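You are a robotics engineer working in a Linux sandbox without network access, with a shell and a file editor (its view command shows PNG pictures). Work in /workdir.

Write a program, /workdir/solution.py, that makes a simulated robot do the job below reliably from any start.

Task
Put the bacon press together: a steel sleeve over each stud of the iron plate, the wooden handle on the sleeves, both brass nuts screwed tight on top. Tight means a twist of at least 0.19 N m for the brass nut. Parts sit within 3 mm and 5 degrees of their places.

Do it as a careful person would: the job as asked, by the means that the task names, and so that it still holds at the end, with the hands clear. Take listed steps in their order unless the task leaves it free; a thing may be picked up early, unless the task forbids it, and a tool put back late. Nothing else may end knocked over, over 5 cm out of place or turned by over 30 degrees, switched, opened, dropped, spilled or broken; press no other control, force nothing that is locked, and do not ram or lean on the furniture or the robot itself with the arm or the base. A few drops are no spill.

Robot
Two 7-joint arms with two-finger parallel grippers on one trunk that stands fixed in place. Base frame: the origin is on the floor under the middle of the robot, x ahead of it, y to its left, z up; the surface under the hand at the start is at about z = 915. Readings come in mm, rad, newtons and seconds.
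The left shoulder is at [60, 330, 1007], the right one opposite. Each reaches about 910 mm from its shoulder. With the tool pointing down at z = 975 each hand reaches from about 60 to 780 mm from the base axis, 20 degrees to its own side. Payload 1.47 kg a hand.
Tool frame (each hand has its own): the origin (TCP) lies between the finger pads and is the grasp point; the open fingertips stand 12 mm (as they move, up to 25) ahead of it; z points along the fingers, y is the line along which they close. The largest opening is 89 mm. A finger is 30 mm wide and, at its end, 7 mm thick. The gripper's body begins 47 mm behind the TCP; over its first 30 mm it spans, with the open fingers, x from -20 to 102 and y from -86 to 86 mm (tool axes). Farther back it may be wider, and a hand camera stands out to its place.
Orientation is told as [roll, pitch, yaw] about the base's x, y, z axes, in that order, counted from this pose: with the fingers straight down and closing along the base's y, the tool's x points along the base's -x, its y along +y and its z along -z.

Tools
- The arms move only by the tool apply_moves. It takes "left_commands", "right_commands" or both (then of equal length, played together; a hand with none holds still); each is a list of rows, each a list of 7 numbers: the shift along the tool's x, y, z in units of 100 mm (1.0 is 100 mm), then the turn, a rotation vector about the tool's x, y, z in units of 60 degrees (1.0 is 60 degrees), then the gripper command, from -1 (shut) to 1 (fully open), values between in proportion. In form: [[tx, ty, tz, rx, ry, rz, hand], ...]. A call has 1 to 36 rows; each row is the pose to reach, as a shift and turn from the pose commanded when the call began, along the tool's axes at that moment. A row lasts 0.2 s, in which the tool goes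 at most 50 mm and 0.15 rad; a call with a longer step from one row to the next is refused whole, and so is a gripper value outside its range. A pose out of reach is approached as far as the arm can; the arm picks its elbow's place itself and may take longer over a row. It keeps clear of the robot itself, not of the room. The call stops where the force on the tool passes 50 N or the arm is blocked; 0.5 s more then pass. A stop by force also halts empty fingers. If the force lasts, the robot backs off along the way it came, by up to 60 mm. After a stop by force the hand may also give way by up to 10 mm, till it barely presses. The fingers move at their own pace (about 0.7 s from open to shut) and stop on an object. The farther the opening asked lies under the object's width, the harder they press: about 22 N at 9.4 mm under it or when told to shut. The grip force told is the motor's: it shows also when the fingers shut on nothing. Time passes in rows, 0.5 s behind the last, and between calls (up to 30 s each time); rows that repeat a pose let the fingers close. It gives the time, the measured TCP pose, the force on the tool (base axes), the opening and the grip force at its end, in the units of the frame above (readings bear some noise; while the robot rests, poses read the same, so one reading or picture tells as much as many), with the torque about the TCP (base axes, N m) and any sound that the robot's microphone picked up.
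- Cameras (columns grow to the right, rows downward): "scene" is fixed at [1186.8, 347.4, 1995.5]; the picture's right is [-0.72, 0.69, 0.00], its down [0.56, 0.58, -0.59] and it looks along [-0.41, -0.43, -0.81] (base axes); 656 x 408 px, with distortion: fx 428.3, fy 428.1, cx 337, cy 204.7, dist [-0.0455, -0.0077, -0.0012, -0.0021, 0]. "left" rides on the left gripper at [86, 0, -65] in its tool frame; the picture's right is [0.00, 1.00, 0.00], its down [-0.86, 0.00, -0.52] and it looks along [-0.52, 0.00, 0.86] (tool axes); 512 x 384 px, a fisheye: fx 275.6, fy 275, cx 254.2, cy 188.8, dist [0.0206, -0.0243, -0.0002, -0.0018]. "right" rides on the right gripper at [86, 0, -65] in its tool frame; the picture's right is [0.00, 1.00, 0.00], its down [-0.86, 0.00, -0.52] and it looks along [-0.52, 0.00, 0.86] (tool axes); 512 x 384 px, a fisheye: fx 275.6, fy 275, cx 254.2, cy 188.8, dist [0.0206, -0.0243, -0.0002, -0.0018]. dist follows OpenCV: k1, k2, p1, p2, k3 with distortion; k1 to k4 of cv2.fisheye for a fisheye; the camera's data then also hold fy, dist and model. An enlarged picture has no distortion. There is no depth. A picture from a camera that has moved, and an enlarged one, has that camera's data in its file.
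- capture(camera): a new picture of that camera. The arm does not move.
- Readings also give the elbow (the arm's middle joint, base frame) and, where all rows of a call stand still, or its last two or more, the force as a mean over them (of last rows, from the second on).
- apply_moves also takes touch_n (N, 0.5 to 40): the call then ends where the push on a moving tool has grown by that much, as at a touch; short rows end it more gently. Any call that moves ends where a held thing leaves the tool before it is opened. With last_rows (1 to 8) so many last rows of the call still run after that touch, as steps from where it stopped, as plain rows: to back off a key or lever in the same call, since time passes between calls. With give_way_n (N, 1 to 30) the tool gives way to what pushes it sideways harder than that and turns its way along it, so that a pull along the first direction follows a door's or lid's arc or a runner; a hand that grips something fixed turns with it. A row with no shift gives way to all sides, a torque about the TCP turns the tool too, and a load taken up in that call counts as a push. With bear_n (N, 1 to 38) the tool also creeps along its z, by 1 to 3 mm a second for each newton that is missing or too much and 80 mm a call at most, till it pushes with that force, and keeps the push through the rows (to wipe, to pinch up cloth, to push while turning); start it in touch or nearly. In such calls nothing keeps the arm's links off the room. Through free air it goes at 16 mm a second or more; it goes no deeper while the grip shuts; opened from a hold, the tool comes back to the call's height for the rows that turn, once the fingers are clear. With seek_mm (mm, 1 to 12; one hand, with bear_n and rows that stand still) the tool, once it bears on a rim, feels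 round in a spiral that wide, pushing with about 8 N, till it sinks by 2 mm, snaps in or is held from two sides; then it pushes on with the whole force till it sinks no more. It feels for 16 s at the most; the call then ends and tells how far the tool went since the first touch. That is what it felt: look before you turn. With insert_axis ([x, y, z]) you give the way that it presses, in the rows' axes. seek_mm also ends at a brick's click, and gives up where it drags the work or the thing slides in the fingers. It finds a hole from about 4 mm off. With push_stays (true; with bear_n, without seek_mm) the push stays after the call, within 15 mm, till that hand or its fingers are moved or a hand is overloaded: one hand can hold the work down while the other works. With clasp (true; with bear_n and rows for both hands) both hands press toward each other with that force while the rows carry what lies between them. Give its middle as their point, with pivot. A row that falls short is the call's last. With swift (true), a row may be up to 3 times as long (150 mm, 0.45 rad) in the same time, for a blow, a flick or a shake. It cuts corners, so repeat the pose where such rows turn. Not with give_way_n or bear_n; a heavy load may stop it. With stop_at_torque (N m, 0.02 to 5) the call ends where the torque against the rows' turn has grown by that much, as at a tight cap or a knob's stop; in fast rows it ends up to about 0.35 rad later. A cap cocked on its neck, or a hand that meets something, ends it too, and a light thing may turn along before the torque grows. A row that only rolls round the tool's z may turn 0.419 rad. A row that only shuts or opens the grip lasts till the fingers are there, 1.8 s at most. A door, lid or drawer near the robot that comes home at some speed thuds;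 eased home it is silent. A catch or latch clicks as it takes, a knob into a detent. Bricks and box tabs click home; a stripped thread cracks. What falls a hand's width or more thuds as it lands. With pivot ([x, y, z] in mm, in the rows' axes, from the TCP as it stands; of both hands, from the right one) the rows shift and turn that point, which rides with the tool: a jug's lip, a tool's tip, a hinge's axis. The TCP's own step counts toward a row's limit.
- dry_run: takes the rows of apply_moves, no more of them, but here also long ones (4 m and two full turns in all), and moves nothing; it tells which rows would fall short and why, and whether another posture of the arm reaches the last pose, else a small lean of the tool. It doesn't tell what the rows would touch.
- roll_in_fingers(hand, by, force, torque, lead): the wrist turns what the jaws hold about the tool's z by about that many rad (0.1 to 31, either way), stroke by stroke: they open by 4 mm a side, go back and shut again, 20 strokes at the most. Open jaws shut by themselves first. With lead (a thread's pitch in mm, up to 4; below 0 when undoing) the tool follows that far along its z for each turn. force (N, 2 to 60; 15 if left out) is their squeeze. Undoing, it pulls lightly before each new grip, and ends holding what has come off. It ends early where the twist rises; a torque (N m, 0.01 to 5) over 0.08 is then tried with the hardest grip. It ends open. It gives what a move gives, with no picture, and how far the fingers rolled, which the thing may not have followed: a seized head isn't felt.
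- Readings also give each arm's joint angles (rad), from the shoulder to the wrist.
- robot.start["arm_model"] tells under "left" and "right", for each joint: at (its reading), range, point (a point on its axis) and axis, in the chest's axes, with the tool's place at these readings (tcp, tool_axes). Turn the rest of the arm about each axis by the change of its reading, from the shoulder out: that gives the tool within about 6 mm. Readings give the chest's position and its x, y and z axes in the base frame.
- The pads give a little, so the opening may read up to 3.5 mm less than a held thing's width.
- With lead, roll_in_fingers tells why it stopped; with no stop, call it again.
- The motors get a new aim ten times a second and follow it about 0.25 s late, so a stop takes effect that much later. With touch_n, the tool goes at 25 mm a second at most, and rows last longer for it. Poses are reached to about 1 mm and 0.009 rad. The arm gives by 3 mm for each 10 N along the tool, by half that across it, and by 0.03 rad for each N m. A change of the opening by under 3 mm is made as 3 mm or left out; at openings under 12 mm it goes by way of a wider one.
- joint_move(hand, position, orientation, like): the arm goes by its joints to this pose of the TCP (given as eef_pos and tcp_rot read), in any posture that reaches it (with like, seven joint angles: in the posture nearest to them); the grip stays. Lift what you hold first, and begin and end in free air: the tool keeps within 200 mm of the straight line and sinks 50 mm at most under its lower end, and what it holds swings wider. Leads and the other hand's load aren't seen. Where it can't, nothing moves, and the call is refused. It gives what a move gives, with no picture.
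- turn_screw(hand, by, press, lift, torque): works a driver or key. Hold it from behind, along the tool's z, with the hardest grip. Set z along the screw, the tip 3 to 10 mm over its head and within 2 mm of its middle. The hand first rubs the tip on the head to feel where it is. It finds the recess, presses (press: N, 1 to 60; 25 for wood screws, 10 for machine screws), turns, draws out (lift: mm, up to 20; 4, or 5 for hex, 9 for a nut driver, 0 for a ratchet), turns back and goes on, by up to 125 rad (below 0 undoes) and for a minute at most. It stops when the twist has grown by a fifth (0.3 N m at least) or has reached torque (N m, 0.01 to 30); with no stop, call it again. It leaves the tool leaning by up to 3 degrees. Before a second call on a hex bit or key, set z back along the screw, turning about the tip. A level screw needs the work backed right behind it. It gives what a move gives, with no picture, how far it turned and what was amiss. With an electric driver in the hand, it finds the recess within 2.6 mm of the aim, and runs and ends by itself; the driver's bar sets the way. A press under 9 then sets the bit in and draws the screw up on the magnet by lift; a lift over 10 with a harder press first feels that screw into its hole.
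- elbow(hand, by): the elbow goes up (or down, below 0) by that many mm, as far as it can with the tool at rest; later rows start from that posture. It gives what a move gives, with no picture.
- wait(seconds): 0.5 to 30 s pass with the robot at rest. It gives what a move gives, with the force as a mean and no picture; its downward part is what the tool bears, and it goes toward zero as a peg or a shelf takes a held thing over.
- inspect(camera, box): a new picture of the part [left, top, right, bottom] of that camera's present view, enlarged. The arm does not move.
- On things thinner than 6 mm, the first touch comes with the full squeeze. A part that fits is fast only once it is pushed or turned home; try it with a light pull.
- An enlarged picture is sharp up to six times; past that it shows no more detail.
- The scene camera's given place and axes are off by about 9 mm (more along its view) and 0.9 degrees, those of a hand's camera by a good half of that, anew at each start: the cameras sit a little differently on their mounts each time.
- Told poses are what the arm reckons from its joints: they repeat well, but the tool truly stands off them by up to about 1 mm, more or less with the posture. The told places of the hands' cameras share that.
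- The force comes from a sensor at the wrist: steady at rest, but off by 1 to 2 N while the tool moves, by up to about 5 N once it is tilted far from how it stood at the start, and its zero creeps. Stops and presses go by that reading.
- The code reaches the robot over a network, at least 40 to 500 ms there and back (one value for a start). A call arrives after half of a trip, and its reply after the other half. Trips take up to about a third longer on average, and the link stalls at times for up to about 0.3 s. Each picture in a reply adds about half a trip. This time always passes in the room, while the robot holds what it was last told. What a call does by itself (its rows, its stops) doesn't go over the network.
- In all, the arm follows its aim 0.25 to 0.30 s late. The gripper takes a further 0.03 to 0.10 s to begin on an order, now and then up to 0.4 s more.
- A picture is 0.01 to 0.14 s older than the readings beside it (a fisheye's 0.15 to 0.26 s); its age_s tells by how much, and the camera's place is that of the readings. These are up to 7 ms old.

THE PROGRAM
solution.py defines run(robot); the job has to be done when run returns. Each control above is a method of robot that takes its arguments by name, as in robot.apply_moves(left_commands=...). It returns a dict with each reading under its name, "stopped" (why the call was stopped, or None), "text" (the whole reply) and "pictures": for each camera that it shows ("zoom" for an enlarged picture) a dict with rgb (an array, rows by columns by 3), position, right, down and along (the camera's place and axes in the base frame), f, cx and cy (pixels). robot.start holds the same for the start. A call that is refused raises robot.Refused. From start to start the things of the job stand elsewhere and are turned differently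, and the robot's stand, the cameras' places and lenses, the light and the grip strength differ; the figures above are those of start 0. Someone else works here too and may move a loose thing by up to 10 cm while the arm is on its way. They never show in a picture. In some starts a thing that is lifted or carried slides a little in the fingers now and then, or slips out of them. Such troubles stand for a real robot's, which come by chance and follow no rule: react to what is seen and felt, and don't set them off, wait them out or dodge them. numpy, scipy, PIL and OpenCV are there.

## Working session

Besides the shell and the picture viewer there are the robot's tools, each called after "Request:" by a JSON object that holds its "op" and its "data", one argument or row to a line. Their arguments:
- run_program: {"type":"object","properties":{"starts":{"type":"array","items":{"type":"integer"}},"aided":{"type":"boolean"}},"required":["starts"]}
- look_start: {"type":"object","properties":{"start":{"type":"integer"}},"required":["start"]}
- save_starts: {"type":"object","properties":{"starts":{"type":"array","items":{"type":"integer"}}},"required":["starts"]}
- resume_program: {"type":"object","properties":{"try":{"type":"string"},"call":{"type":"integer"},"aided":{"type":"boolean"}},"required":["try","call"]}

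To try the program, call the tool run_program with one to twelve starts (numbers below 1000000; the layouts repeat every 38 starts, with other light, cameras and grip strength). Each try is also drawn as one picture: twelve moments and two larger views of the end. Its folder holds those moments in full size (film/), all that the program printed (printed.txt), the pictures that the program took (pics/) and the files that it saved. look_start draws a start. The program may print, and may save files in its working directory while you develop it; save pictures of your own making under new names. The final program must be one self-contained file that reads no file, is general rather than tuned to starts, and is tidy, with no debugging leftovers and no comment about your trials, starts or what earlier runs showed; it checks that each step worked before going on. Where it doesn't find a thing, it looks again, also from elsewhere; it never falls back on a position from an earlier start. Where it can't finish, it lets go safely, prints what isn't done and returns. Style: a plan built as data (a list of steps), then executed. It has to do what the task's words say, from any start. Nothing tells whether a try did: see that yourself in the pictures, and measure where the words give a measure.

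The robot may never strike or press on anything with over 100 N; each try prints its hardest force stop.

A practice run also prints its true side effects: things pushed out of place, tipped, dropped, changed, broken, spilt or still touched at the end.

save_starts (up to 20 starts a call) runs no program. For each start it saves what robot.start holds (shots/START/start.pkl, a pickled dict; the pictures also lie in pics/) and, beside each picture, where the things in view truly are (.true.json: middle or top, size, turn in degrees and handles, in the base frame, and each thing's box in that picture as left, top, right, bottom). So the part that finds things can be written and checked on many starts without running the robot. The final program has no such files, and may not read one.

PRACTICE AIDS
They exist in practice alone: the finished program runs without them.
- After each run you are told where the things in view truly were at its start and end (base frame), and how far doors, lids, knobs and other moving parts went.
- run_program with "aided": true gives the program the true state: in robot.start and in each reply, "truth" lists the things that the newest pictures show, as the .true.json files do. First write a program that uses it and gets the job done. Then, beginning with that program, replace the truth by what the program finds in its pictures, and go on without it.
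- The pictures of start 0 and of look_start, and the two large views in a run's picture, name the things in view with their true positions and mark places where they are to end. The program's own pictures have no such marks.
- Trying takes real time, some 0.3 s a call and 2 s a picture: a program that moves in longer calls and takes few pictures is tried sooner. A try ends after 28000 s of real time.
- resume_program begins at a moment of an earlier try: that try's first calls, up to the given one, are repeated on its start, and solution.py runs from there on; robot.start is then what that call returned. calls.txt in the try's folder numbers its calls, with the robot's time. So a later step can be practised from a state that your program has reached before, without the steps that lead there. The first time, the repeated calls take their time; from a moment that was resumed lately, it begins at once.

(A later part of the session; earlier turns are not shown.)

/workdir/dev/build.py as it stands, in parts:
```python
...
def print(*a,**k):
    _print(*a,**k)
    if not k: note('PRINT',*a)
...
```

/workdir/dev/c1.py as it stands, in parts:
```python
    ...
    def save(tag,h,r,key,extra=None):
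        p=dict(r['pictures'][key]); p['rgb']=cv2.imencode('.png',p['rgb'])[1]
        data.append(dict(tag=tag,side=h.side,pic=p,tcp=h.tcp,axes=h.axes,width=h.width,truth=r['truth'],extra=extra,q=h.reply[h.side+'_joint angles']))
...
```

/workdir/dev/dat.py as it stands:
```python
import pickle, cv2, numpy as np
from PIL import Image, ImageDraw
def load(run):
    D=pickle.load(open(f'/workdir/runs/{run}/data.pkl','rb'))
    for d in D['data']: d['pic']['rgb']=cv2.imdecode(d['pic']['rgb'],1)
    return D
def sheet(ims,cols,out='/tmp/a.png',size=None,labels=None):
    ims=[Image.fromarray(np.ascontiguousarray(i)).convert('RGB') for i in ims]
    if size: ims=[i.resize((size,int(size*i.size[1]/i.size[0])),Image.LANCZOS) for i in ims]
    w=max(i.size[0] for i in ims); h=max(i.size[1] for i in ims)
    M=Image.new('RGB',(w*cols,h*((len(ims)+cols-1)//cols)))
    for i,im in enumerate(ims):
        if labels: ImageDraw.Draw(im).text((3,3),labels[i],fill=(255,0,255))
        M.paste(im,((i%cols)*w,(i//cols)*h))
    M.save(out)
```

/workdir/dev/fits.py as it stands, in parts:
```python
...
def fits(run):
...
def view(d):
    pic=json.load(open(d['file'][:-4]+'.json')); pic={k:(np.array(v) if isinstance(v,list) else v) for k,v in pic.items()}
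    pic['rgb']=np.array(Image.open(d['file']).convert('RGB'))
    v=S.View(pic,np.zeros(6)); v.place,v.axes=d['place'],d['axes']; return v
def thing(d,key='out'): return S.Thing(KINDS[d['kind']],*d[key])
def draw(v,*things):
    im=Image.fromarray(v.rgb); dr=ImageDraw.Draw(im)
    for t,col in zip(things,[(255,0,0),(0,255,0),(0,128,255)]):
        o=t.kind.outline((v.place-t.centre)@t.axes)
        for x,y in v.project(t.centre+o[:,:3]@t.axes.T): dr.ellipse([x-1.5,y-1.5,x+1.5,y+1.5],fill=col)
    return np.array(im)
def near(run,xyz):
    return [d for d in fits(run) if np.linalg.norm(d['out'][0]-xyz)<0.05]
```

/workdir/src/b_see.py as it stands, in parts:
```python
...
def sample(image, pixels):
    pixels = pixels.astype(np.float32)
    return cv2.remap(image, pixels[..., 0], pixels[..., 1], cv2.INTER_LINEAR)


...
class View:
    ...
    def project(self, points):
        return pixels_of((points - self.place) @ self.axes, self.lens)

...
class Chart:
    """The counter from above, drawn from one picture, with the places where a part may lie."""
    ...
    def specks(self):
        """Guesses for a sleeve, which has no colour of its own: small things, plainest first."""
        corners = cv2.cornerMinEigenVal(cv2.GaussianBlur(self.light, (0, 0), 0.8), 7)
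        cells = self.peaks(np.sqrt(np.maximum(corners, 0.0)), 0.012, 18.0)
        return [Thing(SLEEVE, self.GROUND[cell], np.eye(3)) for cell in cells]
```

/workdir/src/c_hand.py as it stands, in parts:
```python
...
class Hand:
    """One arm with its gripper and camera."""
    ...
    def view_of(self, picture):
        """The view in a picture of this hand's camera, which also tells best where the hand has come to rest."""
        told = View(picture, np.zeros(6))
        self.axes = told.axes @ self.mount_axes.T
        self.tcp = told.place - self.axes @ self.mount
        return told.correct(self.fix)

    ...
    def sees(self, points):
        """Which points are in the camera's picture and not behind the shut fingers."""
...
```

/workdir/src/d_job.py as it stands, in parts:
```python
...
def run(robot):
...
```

```bash
cd /workdir && grep -v "   mv\|   ready" runs/025_start16/log.txt | cut -c1-260 | head -90
```

```text
   0 == calibrate the left camera
  24   plate [485.47 -70.68 919.  ] 2.36 2.02
  28   found handle [273.47 218.76 961.51] 0.46 -0.05 True ('TRUE', array([-305.53,   71.76,   37.51]), 0, -48.0)
  83   specks [(array([480., 195.]), 1.07, 0.56, True), (array([ 538., -164.]), 0.77, 0.04, False), (array([447.,  11.]), 0.52, -0.13, False), (array([512., 199.]), 0.51, 0.11, False), (array([297., 231.]), 0.63, -0.04, False), (array([ 439., -131.]), 0.69, -0
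 126   found sleeve [478.12 195.84 936.23] 1.56 0.76 True ('TRUE', array([-2.88,  0.84,  3.23]), 0, -149.0)
 139   found sleeve [ 552.76 -189.73  906.1 ] 0.96 0.01 False ('TRUE', array([ 24.76,  24.27, -26.9 ]), 0, 154.0)
 150   found sleeve [374.76 254.8  948.11] 1.06 0.09 False ('TRUE', array([-106.24,   59.8 ,   15.11]), 0, -149.0)
 161   found sleeve [304.74 236.96 944.49] 1.08 -0.03 False ('TRUE', array([-176.26,   41.96,   11.49]), 0, -149.0)
 170   found sleeve [417.66 256.79 936.66] 0.86 0.01 False ('TRUE', array([-63.34,  61.79,   3.66]), 0, -149.0)
 183   found sleeve [622.69 271.26 902.51] 0.72 -0.03 False ('TRUE', array([141.69,  76.26, -30.49]), 0, -149.0)
 246 calibrated left sleeve [479.31 194.93 933.15] [-1.7  -1.08  6.04] [-0.28  0.28 -0.01] 8 0.15 mount [ 86.31   0.13 -64.45] bias [-1.81  0.43  0.  ]
 246 == calibrate the right camera
 276   plate [488.02 -66.08 919.  ] 2.38 2.0
 283   found handle [ 274.43 -255.28  914.01] 0.68 -0.05 True ('TRUE', array([-304.57, -402.28,   -9.99]), 0, -48.0)
 390   specks [(array([456.,   4.]), 0.69, -0.13, False), (array([ 505., -149.]), 0.51, -0.01, True), (array([616., 112.]), 0.74, -0.13, False), (array([441.,  -6.]), 0.69, -0.02, False), (array([484., 205.]), 0.73, 0.22, False), (array([ 269., -473.]), 0.83, 
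 433   found sleeve [477.94 190.02 940.68] 1.48 0.83 True ('TRUE', array([-3.06, -4.98,  7.68]), 0, -149.0)
 444   found sleeve [454.05  11.91 908.17] 0.53 0.04 False ('TRUE', array([ -26.95, -183.09,  -24.83]), 0, -149.0)
 454   found sleeve [ 270.6  -500.8   897.27] 0.91 0.04 False ('TRUE', array([-257.4 , -286.8 ,  -35.73]), 0, 154.0)
 465   found sleeve [598.59  98.02 935.98] 0.98 0.05 False ('TRUE', array([117.59, -96.98,   2.98]), 0, -149.0)
 475   found sleeve [451.98  10.32 909.59] 0.56 0.06 False ('TRUE', array([ -29.02, -184.68,  -23.41]), 0, -149.0)
 536 calibrated right sleeve [482.04 195.68 932.72] [3.66 1.66 3.76] [ 0.45 -0.46 -0.28] 8 0.18 mount [ 86.39   0.13 -64.69] bias [ 1.01 -0.13  0.  ]
 536 == find the plate and the parts
 571   plate [487.75 -66.77 919.  ] 2.32 1.99
 575   found handle [276.04 225.99 940.78] 0.4 -0.14 True ('TRUE', array([-302.96,   78.99,   16.78]), 0, -48.0)
 622   specks [(array([480., 195.]), 1.08, 0.55, True), (array([449.,  14.]), 0.54, -0.07, False), (array([307., 238.]), 0.91, -0.07, False), (array([ 441., -126.]), 0.72, -0.09, False), (array([513., 199.]), 0.51, 0.1, False), (array([512.,  16.]), 0.59, -0.0
 671   found sleeve [482.44 196.05 929.78] 1.55 0.76 True ('TRUE', array([ 1.44,  1.05, -3.22]), 0, -149.0)
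 684   found sleeve [420.39 255.92 937.04] 0.84 0.06 False ('TRUE', array([-60.61,  60.92,   4.04]), 0, -149.0)
 698   found sleeve [ 456.74 -160.75  900.54] 0.78 -0.02 False ('TRUE', array([-71.26,  53.25, -32.46]), 0, 154.0)
 711   found sleeve [342.58 255.87 934.62] 0.94 0.05 False ('TRUE', array([-138.42,   60.87,    1.62]), 0, -149.0)
 725   found sleeve [506.43  21.86 943.4 ] 0.52 0.05 False ('TRUE', array([  25.43, -173.14,   10.4 ]), 0, -149.0)
 736   found sleeve [421.27 256.22 934.39] 0.86 0.04 False ('TRUE', array([-59.73,  61.22,   1.39]), 0, -149.0)
 769   found handle [ 275.7  -253.97  919.7 ] 0.68 -0.12 True ('TRUE', array([-303.3 , -400.97,   -4.3 ]), 0, -48.0)
 813   specks [(array([448.,   1.]), 0.82, -0.12, False), (array([ 435., -135.]), 0.67, -0.11, False), (array([ 518., -139.]), 0.54, 0.0, False), (array([609., 106.]), 0.81, -0.05, False), (array([441.,  -8.]), 0.65, -0.03, False), (array([ 435., -135.]), 0.67
 868   found sleeve [444.81  -0.4  921.4 ] 0.86 -0.05 False ('TRUE', array([ -36.19, -195.4 ,  -11.6 ]), 0, -149.0)
 880   found sleeve [574.95  75.79 956.51] 0.89 -0.07 False ('TRUE', array([  93.95, -119.21,   23.51]), 0, -149.0)
 890   found sleeve [ 271.51 -468.94  906.88] 0.89 -0.01 False ('TRUE', array([-256.49, -254.94,  -26.12]), 0, 154.0)
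 899   found sleeve [ 427.06 -137.68  949.64] 0.65 -0.03 False ('TRUE', array([-100.94,   76.32,   16.64]), 0, 154.0)
 907   found sleeve [ 432.95 -136.87  941.13] 0.6 -0.04 False ('TRUE', array([-95.05,  77.13,   8.13]), 0, 154.0)
 915   found sleeve [448.83   5.56 931.04] 0.71 -0.03 False ('TRUE', array([ -32.17, -189.44,   -1.96]), 0, -149.0)
 942   found handle [578.12 147.68 925.17] 2.02 1.59 True ('TRUE', array([-0.88,  0.68,  1.17]), 0, -48.0)
 945   found nut [ 575.37 -219.82  914.79] 2.0 1.32 True ('TRUE', array([ 2.37, -6.82, -7.21]), 0, -117.0)
 988   specks [(array([521.,  12.]), 0.68, -0.06, False), (array([466., -26.]), 0.71, 0.04, False), (array([514., 258.]), 0.91, 0.2, False), (array([748., 266.]), 0.55, -0.05, False), (array([552., 257.]), 0.8, 0.04, False), (array([514., 257.]), 0.92, 0.21, F
1026   found sleeve [513.05 250.95 945.63] 1.48 0.71 False ('TRUE', array([32.05, 55.95, 12.63]), 0, -149.0)
1053   found nut [ 634.23 -242.38  918.18] 1.68 0.9 True ('TRUE', array([ 2.23, -1.38, -3.82]), 0, -28.0)
1053 survey [('plate', array([487.75, -66.77, 919.  ]), 2.32, True), ('sleeve', array([480.61, 195.96, 933.  ]), 1.55, True), ('handle', array([578.48, 147.63, 924.  ]), 2.02, True), ('nut', array([ 573.15, -210.33,  922.5 ]), 2.0, True), ('sleeve', array([515
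1053 == put a sleeve over the first stud
1053 choose sleeve cost 0.5 left [480.61 195.96 933.  ] hd -210 lean 0.0 -> [488.85 -21.78 944.  ] 129
1076  hover [479.56 195.   933.09] 1.83 1.33 ('TRUE', array([-1.44, -0.  ,  0.09]), 0, -149.0)
1089  gripped [ 0.67 -0.68 -0.  ] 1.53 0.65 in hand [ 0.64 -0.68 23.83]
1103  stud [-1.27  0.98  0.  ] 1.81 1.32
1103  spacing 0.0
1105  hold [0.07 0.   0.  ] 1.27 1.53
1107  over [-0.17  0.12  4.06]
1128  seat depth [-0.07  0.22 -0.14]
1137  confirm [-0.19 -0.43  0.  ] 1.14 0.47 ('TRUE', array([-0.69,  0.07,  0.  ]), 0, -162.0)
1137 == put a sleeve over the second stud
1137 choose sleeve cost 16.2 left [515.14 257.92 924.  ] hd -180 lean -28.0 -> [400.  60. 933.] 150
1151  hover [519.1  260.39 917.5 ] 0.66 -0.04 ('TRUE', array([ 31.1 , 281.39, -26.5 ]), 0, -162.0)
1151 PRINT put a sleeve over the second stud: the sleeve is no longer where it was
1179   plate [487.27 -65.57 919.  ] 2.32 1.97
1183   found handle [276.9  217.97 960.39] 0.43 -0.08 True ('TRUE', array([-302.1 ,   70.97,   36.39]), 0, -48.0)
1209   specks [(array([445.,  18.]), 0.5, -0.12, False), (array([ 411., -141.]), 0.52, -0.11, False), (array([299., 229.]), 0.75, -0.08, False), (array([539., 187.]), 0.53, -0.05, False), (array([372., 268.]), 0.64, 0.04, False), (array([462., 260.]), 0.58, -0
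1242   found sleeve [377.12 254.18 945.61] 1.03 0.12 False ('TRUE', array([-110.88,  275.18,    1.61]), 0, -162.0)
1247   found sleeve [424.99 258.69 922.42] 0.83 0.05 False ('TRUE', array([-63.01, 279.69, -21.58]), 0, -162.0)
1252   found sleeve [463.94 260.27 915.66] 0.68 -0.11 False ('TRUE', array([-24.06, 281.27, -28.34]), 0, -162.0)
1257   found sleeve [307.76 238.5  929.03] 1.17 0.05 False ('TRUE', array([-180.24,  259.5 ,  -14.97]), 0, -162.0)
1262   found sleeve [493.88 -88.75 955.67] 0.64 0.07 False ('TRUE', array([  5.88, -67.75,  11.67]), 0, -162.0)
1290   found handle [ 278.44 -215.1   980.56] 0.71 -0.08 True ('TRUE', array([-300.56, -362.1 ,   56.56]), 0, -48.0)
1316   specks [(array([ 440., -143.]), 0.62, -0.13, False), (array([ 516., -139.]), 0.64, -0.05, False), (array([608., 105.]), 0.74, -0.17, False), (array([ 279., -121.]), 0.55, 0.02, True), (array([ 515., -139.]), 0.7, -0.02, False), (array([ 409., -329.]), 0
1349   found sleeve [ 520.38 -137.51  932.14] 0.77 0.03 False ('TRUE', array([-7.62, 76.49, -0.86]), 0, 154.0)
1355   found sleeve [ 539.85 -134.96  904.44] 0.72 -0.03 False ('TRUE', array([ 11.85,  79.04, -28.56]), 0, 154.0)
1361   found sleeve [ 440.33 -134.78  920.19] 0.61 0.02 False ('TRUE', array([-87.67,  79.22, -12.81]), 0, 154.0)
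1366   found sleeve [589.38  89.85 937.79] 0.69 0.07 False ('TRUE', array([101.38, 110.85,  -6.21]), 0, -162.0)
1371   found sleeve [487.49 -93.71 922.39] 0.35 -0.02 False ('TRUE', array([ -0.51, -72.71, -21.61]), 0, -162.0)
1400   found handle [577.93 147.57 925.26] 2.02 1.57 True ('TRUE', array([-1.07,  0.57,  1.26]), 0, -48.0)
1427   specks [(array([515., 258.]), 0.81, 0.12, False), (array([743., 267.]), 0.56, -0.12, False), (array([593., 257.]), 0.58, -0.14, False), (array([553., 258.]), 0.77, 0.01, False)]
1462   found sleeve [513.49 252.64 938.13] 1.44 0.52 False ('TRUE', array([ 25.49, 273.64,  -5.87]), 0, -162.0)
1487   found nut [ 634.43 -242.32  917.9 ] 1.72 0.99 True ('TRUE', array([ 2.43, -1.32, -4.1 ]), 0, -28.0)
1489   found nut [ 574.18 -213.67  919.59] 1.47 0.92 True ('TRUE', array([ 1.18, -0.67, -2.41]), 0, -117.0)
1489 survey [('plate', array([487.27, -65.57, 919.  ]), 2.32, True), ('handle', array([578.31, 147.51, 924.  ]), 2.02, True), ('sleeve', array([514.82, 257.17, 924.  ]), 1.44, False), ('nut', array([ 632.26, -241.09,  922.5 ]), 1.72, True), ('nut', array([ 573
1489 choose sleeve cost 16.3 left [514.82 257.17 924.  ] hd -180 lean -28.0 -> [400.  60. 933.] 150
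1510  hover [512.34 261.54 929.04] 0.7 -0.03 ('TRUE', array([ 24.34, 282.54, -14.96]), 0, -162.0)
1510 PRINT put a sleeve over the second stud: the sleeve is no longer where it was
1534   plate [487.35 -66.25 919.  ] 2.36 2.03
1537   found handle [277.02 217.32 955.3 ] 0.44 -0.09 True ('TRUE', array([-301.98,   70.32,   31.3 ]), 0, -48.0)
1562   specks [(array([ 539., -159.]), 0.76, 0.04, False), (array([300., 229.]), 0.73, -0.07, False), (array([540., 186.]), 0.53, -0.02, False), (array([373., 267.]), 0.66, -0.03, False), (array([463., 259.]), 0.61, -0.0, False), (array([ 442., -122.]), 0.67, 
1592   found sleeve [ 448.46 -139.23  921.43] 0.79 -0.04 False ('TRUE', array([-79.54,  74.77, -11.57]), 0, 154.0)
1598   found sleeve [ 535.72 -152.97  932.24] 0.94 -0.03 False ('TRUE', array([ 7.72, 61.03, -0.76]), 0, 154.0)
1604   found sleeve [411.29 252.48 953.38] 0.88 0.05 False ('TRUE', array([-76.71, 273.48,   9.38]), 0, -162.0)
1609   found sleeve [467.75 258.82 921.3 ] 0.72 0.03 False ('TRUE', array([-20.25, 279.82, -22.7 ]), 0, -162.0)
```

```bash
cd /workdir && cat dev/fits.py; cat dev/t20.py
```

```text
import pickle,glob,json,sys,numpy as np
sys.path.insert(0,'/workdir'); sys.path.insert(0,'/workdir/dev')
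from PIL import Image, ImageDraw
import solution as S
from dat import sheet
KINDS={k.name:k for k in(S.PLATE,S.STUD,S.SLEEVE,S.HANDLE,S.NUT)}
def fits(run):
    files=[f for f in sorted(glob.glob(f'/workdir/runs/{run}/pics/*.png'),key=lambda f:int(f.split('/')[-1].split('_')[0])) if not f.split('/')[-1].startswith('000_')]
    f=open(f'/workdir/runs/{run}/fits.pkl','rb'); out=[]
    while True:
        try: d=pickle.load(f)
        except EOFError: break
        d['file']=files[d['n']] if d['n'] is not None and d['n']<len(files) else None; d['run']=run
        out.append(d)
    return out
def view(d):
    pic=json.load(open(d['file'][:-4]+'.json')); pic={k:(np.array(v) if isinstance(v,list) else v) for k,v in pic.items()}
    pic['rgb']=np.array(Image.open(d['file']).convert('RGB'))
    v=S.View(pic,np.zeros(6)); v.place,v.axes=d['place'],d['axes']; return v
def thing(d,key='out'): return S.Thing(KINDS[d['kind']],*d[key])
def draw(v,*things):
    im=Image.fromarray(v.rgb); dr=ImageDraw.Draw(im)
    for t,col in zip(things,[(255,0,0),(0,255,0),(0,128,255)]):
        o=t.kind.outline((v.place-t.centre)@t.axes)
        for x,y in v.project(t.centre+o[:,:3]@t.axes.T): dr.ellipse([x-1.5,y-1.5,x+1.5,y+1.5],fill=col)
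    return np.array(im)
def near(run,xyz):
    return [d for d in fits(run) if np.linalg.norm(d['out'][0]-xyz)<0.05]
from fits import *
import time
fit=S._fit
for n in (0,6,1,27,18,19):
    for d in fits(f'021_start{n}'):
        if d['by'] not in('pick','measure_nut'): continue
        g=thing(d,'guess'); v=view(d); k=g.kind
        if not g.upright: continue
        if d['by']=='measure_nut':
            span=13. if np.linalg.norm(v.place-g.centre)>126 or v.place[2]>1100 else 6.
            fr=S.level(k,span)+[v.nearer(g,0.7*span)]; c=0.6
        elif v.place[2]>1080: fr=S.level(k,12.,5.)+[v.nearer(g,10.)]; c=0.7 if k.round else 1.4
        else: continue
        res=[]
        for st in(1,5,10,20):
            t=time.process_time(); o=fit(v,g,fr,c,st); res.append((round(o.score,2),round(o.centre[2],1),round(time.process_time()-t,2)))
        if res[-1][0]>res[0][0]+0.03 or res[0][0]<1.3: print(n,d['by'],k.name,res,flush=True)
```

```bash
cd /workdir && python - <<'E'
import sys; sys.path.insert(0,'dev')
from fits import *
d=near('025_start16',[513.05,250.95,945.63])[0]; v=view(d)
F=fits('025_start16')
import glob
fs=sorted(glob.glob('runs/025_start16/pics/*.png'),key=lambda f:int(f.split('/')[-1].split('_')[0]))
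print([f.split('/')[-1] for f in fs if 'zoom' not in f][:14])
caps=[f for f in fs if 'zoom' not in f and not f.split('/')[-1].startswith('000')]
ims=[np.array(Image.open(f).convert('RGB')) for f in caps[2:6]]
ims+= [np.array(Image.open('runs/025_start16/pics/000_scene.png').convert('RGB')), draw(v,thing(d))]
W=Image.new('RGB',(512*3,400*2))
for i,im in enumerate(ims):
    im=Image.fromarray(im); im.thumbnail((512,400)); W.paste(im,((i%3)*512,(i//3)*400))
W.save('/tmp/a.png')
E
```

```text
['000_scene.png', '000_left.png', '000_right.png', '009_left.png', '048_right.png', '083_left.png', '100_right.png', '116_left.png', '127_right.png', '166_left.png', '181_right.png', '195_left.png', '205_right.png', '223_left.png']
```

View /tmp/a.png

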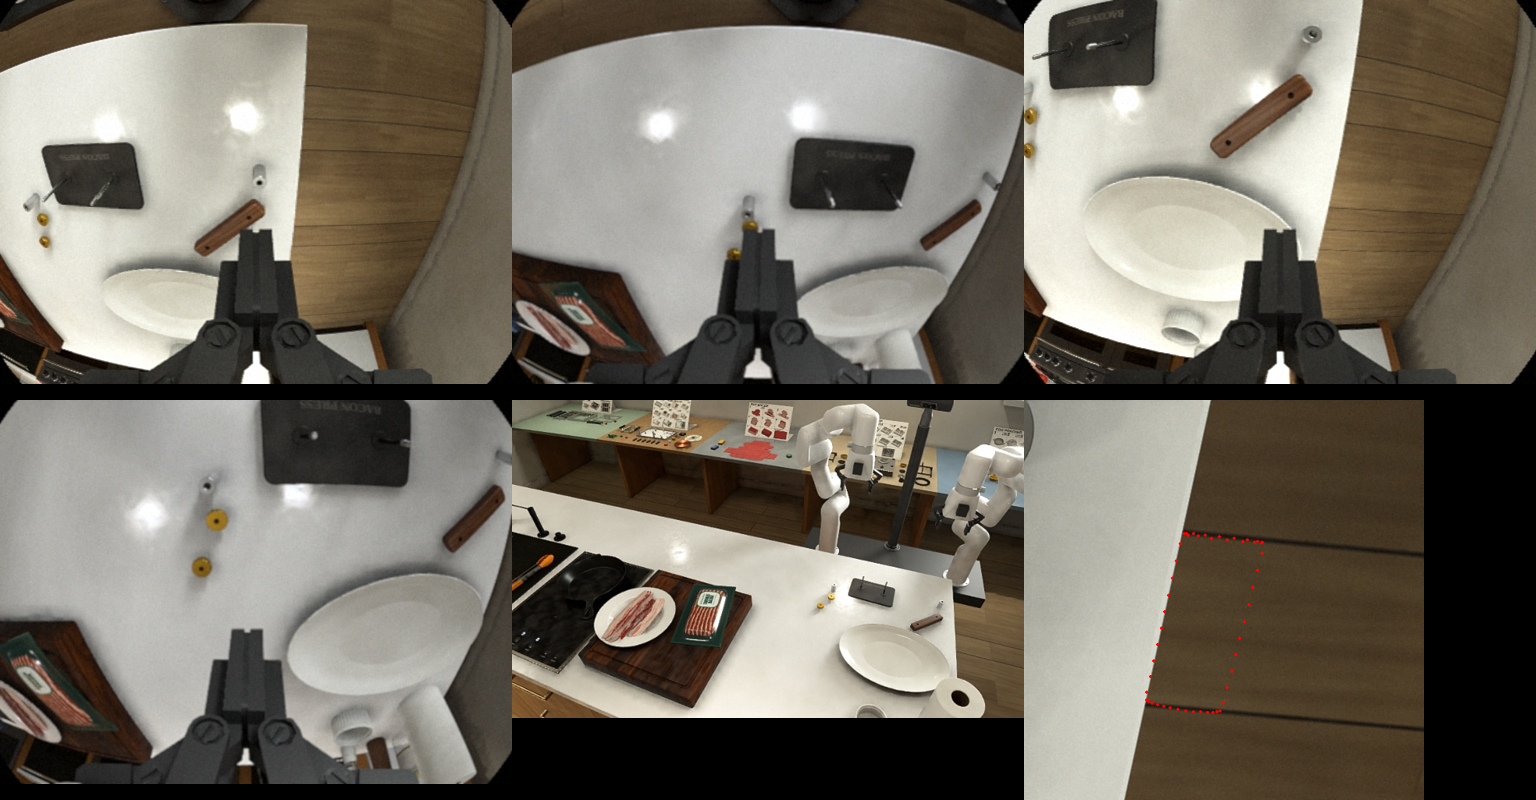

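```bash
cd /workdir && grep "specks" runs/025_start16/log.txt | sed -n 4p | cut -c1-1200; cat > dev/t25.py <<'E'
import sys; sys.path.insert(0,'/workdir/dev')
from fits import *
import cv2
def load(run,name,side,fix):
    f=f'/workdir/runs/{run}/pics/{name}.png'
    pic=json.load(open(f[:-4]+'.json')); pic={k:(np.array(v) if isinstance(v,list) else v) for k,v in pic.items()}
    pic['rgb']=np.array(Image.open(f).convert('RGB'))
    n=int(run.split('start')[1]); s=pickle.load(open(f'/workdir/shots/{n}/start.pkl','rb'))
    class Rb: start=s
    h=S.Hand(Rb,side); h.fix=np.r_[fix[:3],np.radians(fix[3:])]; v=h.view_of(pic); return h,v
if __name__=='__main__':
    h,v=load('025_start16','100_right','right',[3.66,1.66,3.76,.45,-.46,-.28])
    ch=S.Chart(v,h.sees(S.Chart.GROUND))
    im=S.sample(v.rgb,v.project(ch.GROUND)).copy(); im[~ch.searched]//=2
    for i,t in enumerate(ch.specks()):
        c=((t.centre[:2]-[160,-600])/2).astype(int); cv2.circle(im,(int(c[1]),int(c[0])),6,(255,0,0),1); print(i,t.centre)
    Image.fromarray(cv2.resize(im,None,fx=2,fy=2)).save('/tmp/a.png')
E
python dev/t25.py
```

```text
 813   specks [(array([448.,   1.]), 0.82, -0.12, False), (array([ 435., -135.]), 0.67, -0.11, False), (array([ 518., -139.]), 0.54, 0.0, False), (array([609., 106.]), 0.81, -0.05, False), (array([441.,  -8.]), 0.65, -0.03, False), (array([ 435., -135.]), 0.67, -0.11, False), (array([ 271., -457.]), 0.88, -0.08, False)]
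0 [532.  10. 925.]
1 [532. -92. 925.]
2 [438.  12. 925.]
3 [ 432. -146.  925.]
4 [ 528. -150.  925.]
5 [604.  86. 925.]
6 [ 280. -150.  925.]
7 [450. -20. 925.]
8 [ 282. -102.  925.]
9 [472. 178. 925.]
10 [ 478. -118.  925.]
11 [480. -22. 925.]
12 [450. -68. 925.]
13 [ 446. -114.  925.]
14 [684. -34. 925.]
15 [ 282. -464.  925.]
16 [528. -56. 925.]
17 [556. 144. 925.]
18 [ 422. -314.  925.]
19 [276.  74. 925.]
20 [ 418. -342.  925.]
21 [ 392. -312.  925.]
22 [ 294. -296.  925.]
23 [ 394. -336.  925.]
24 [ 284. -340.  925.]
25 [ 282. -362.  925.]
26 [636.   2. 925.]
27 [ 406. -576.  925.]
```

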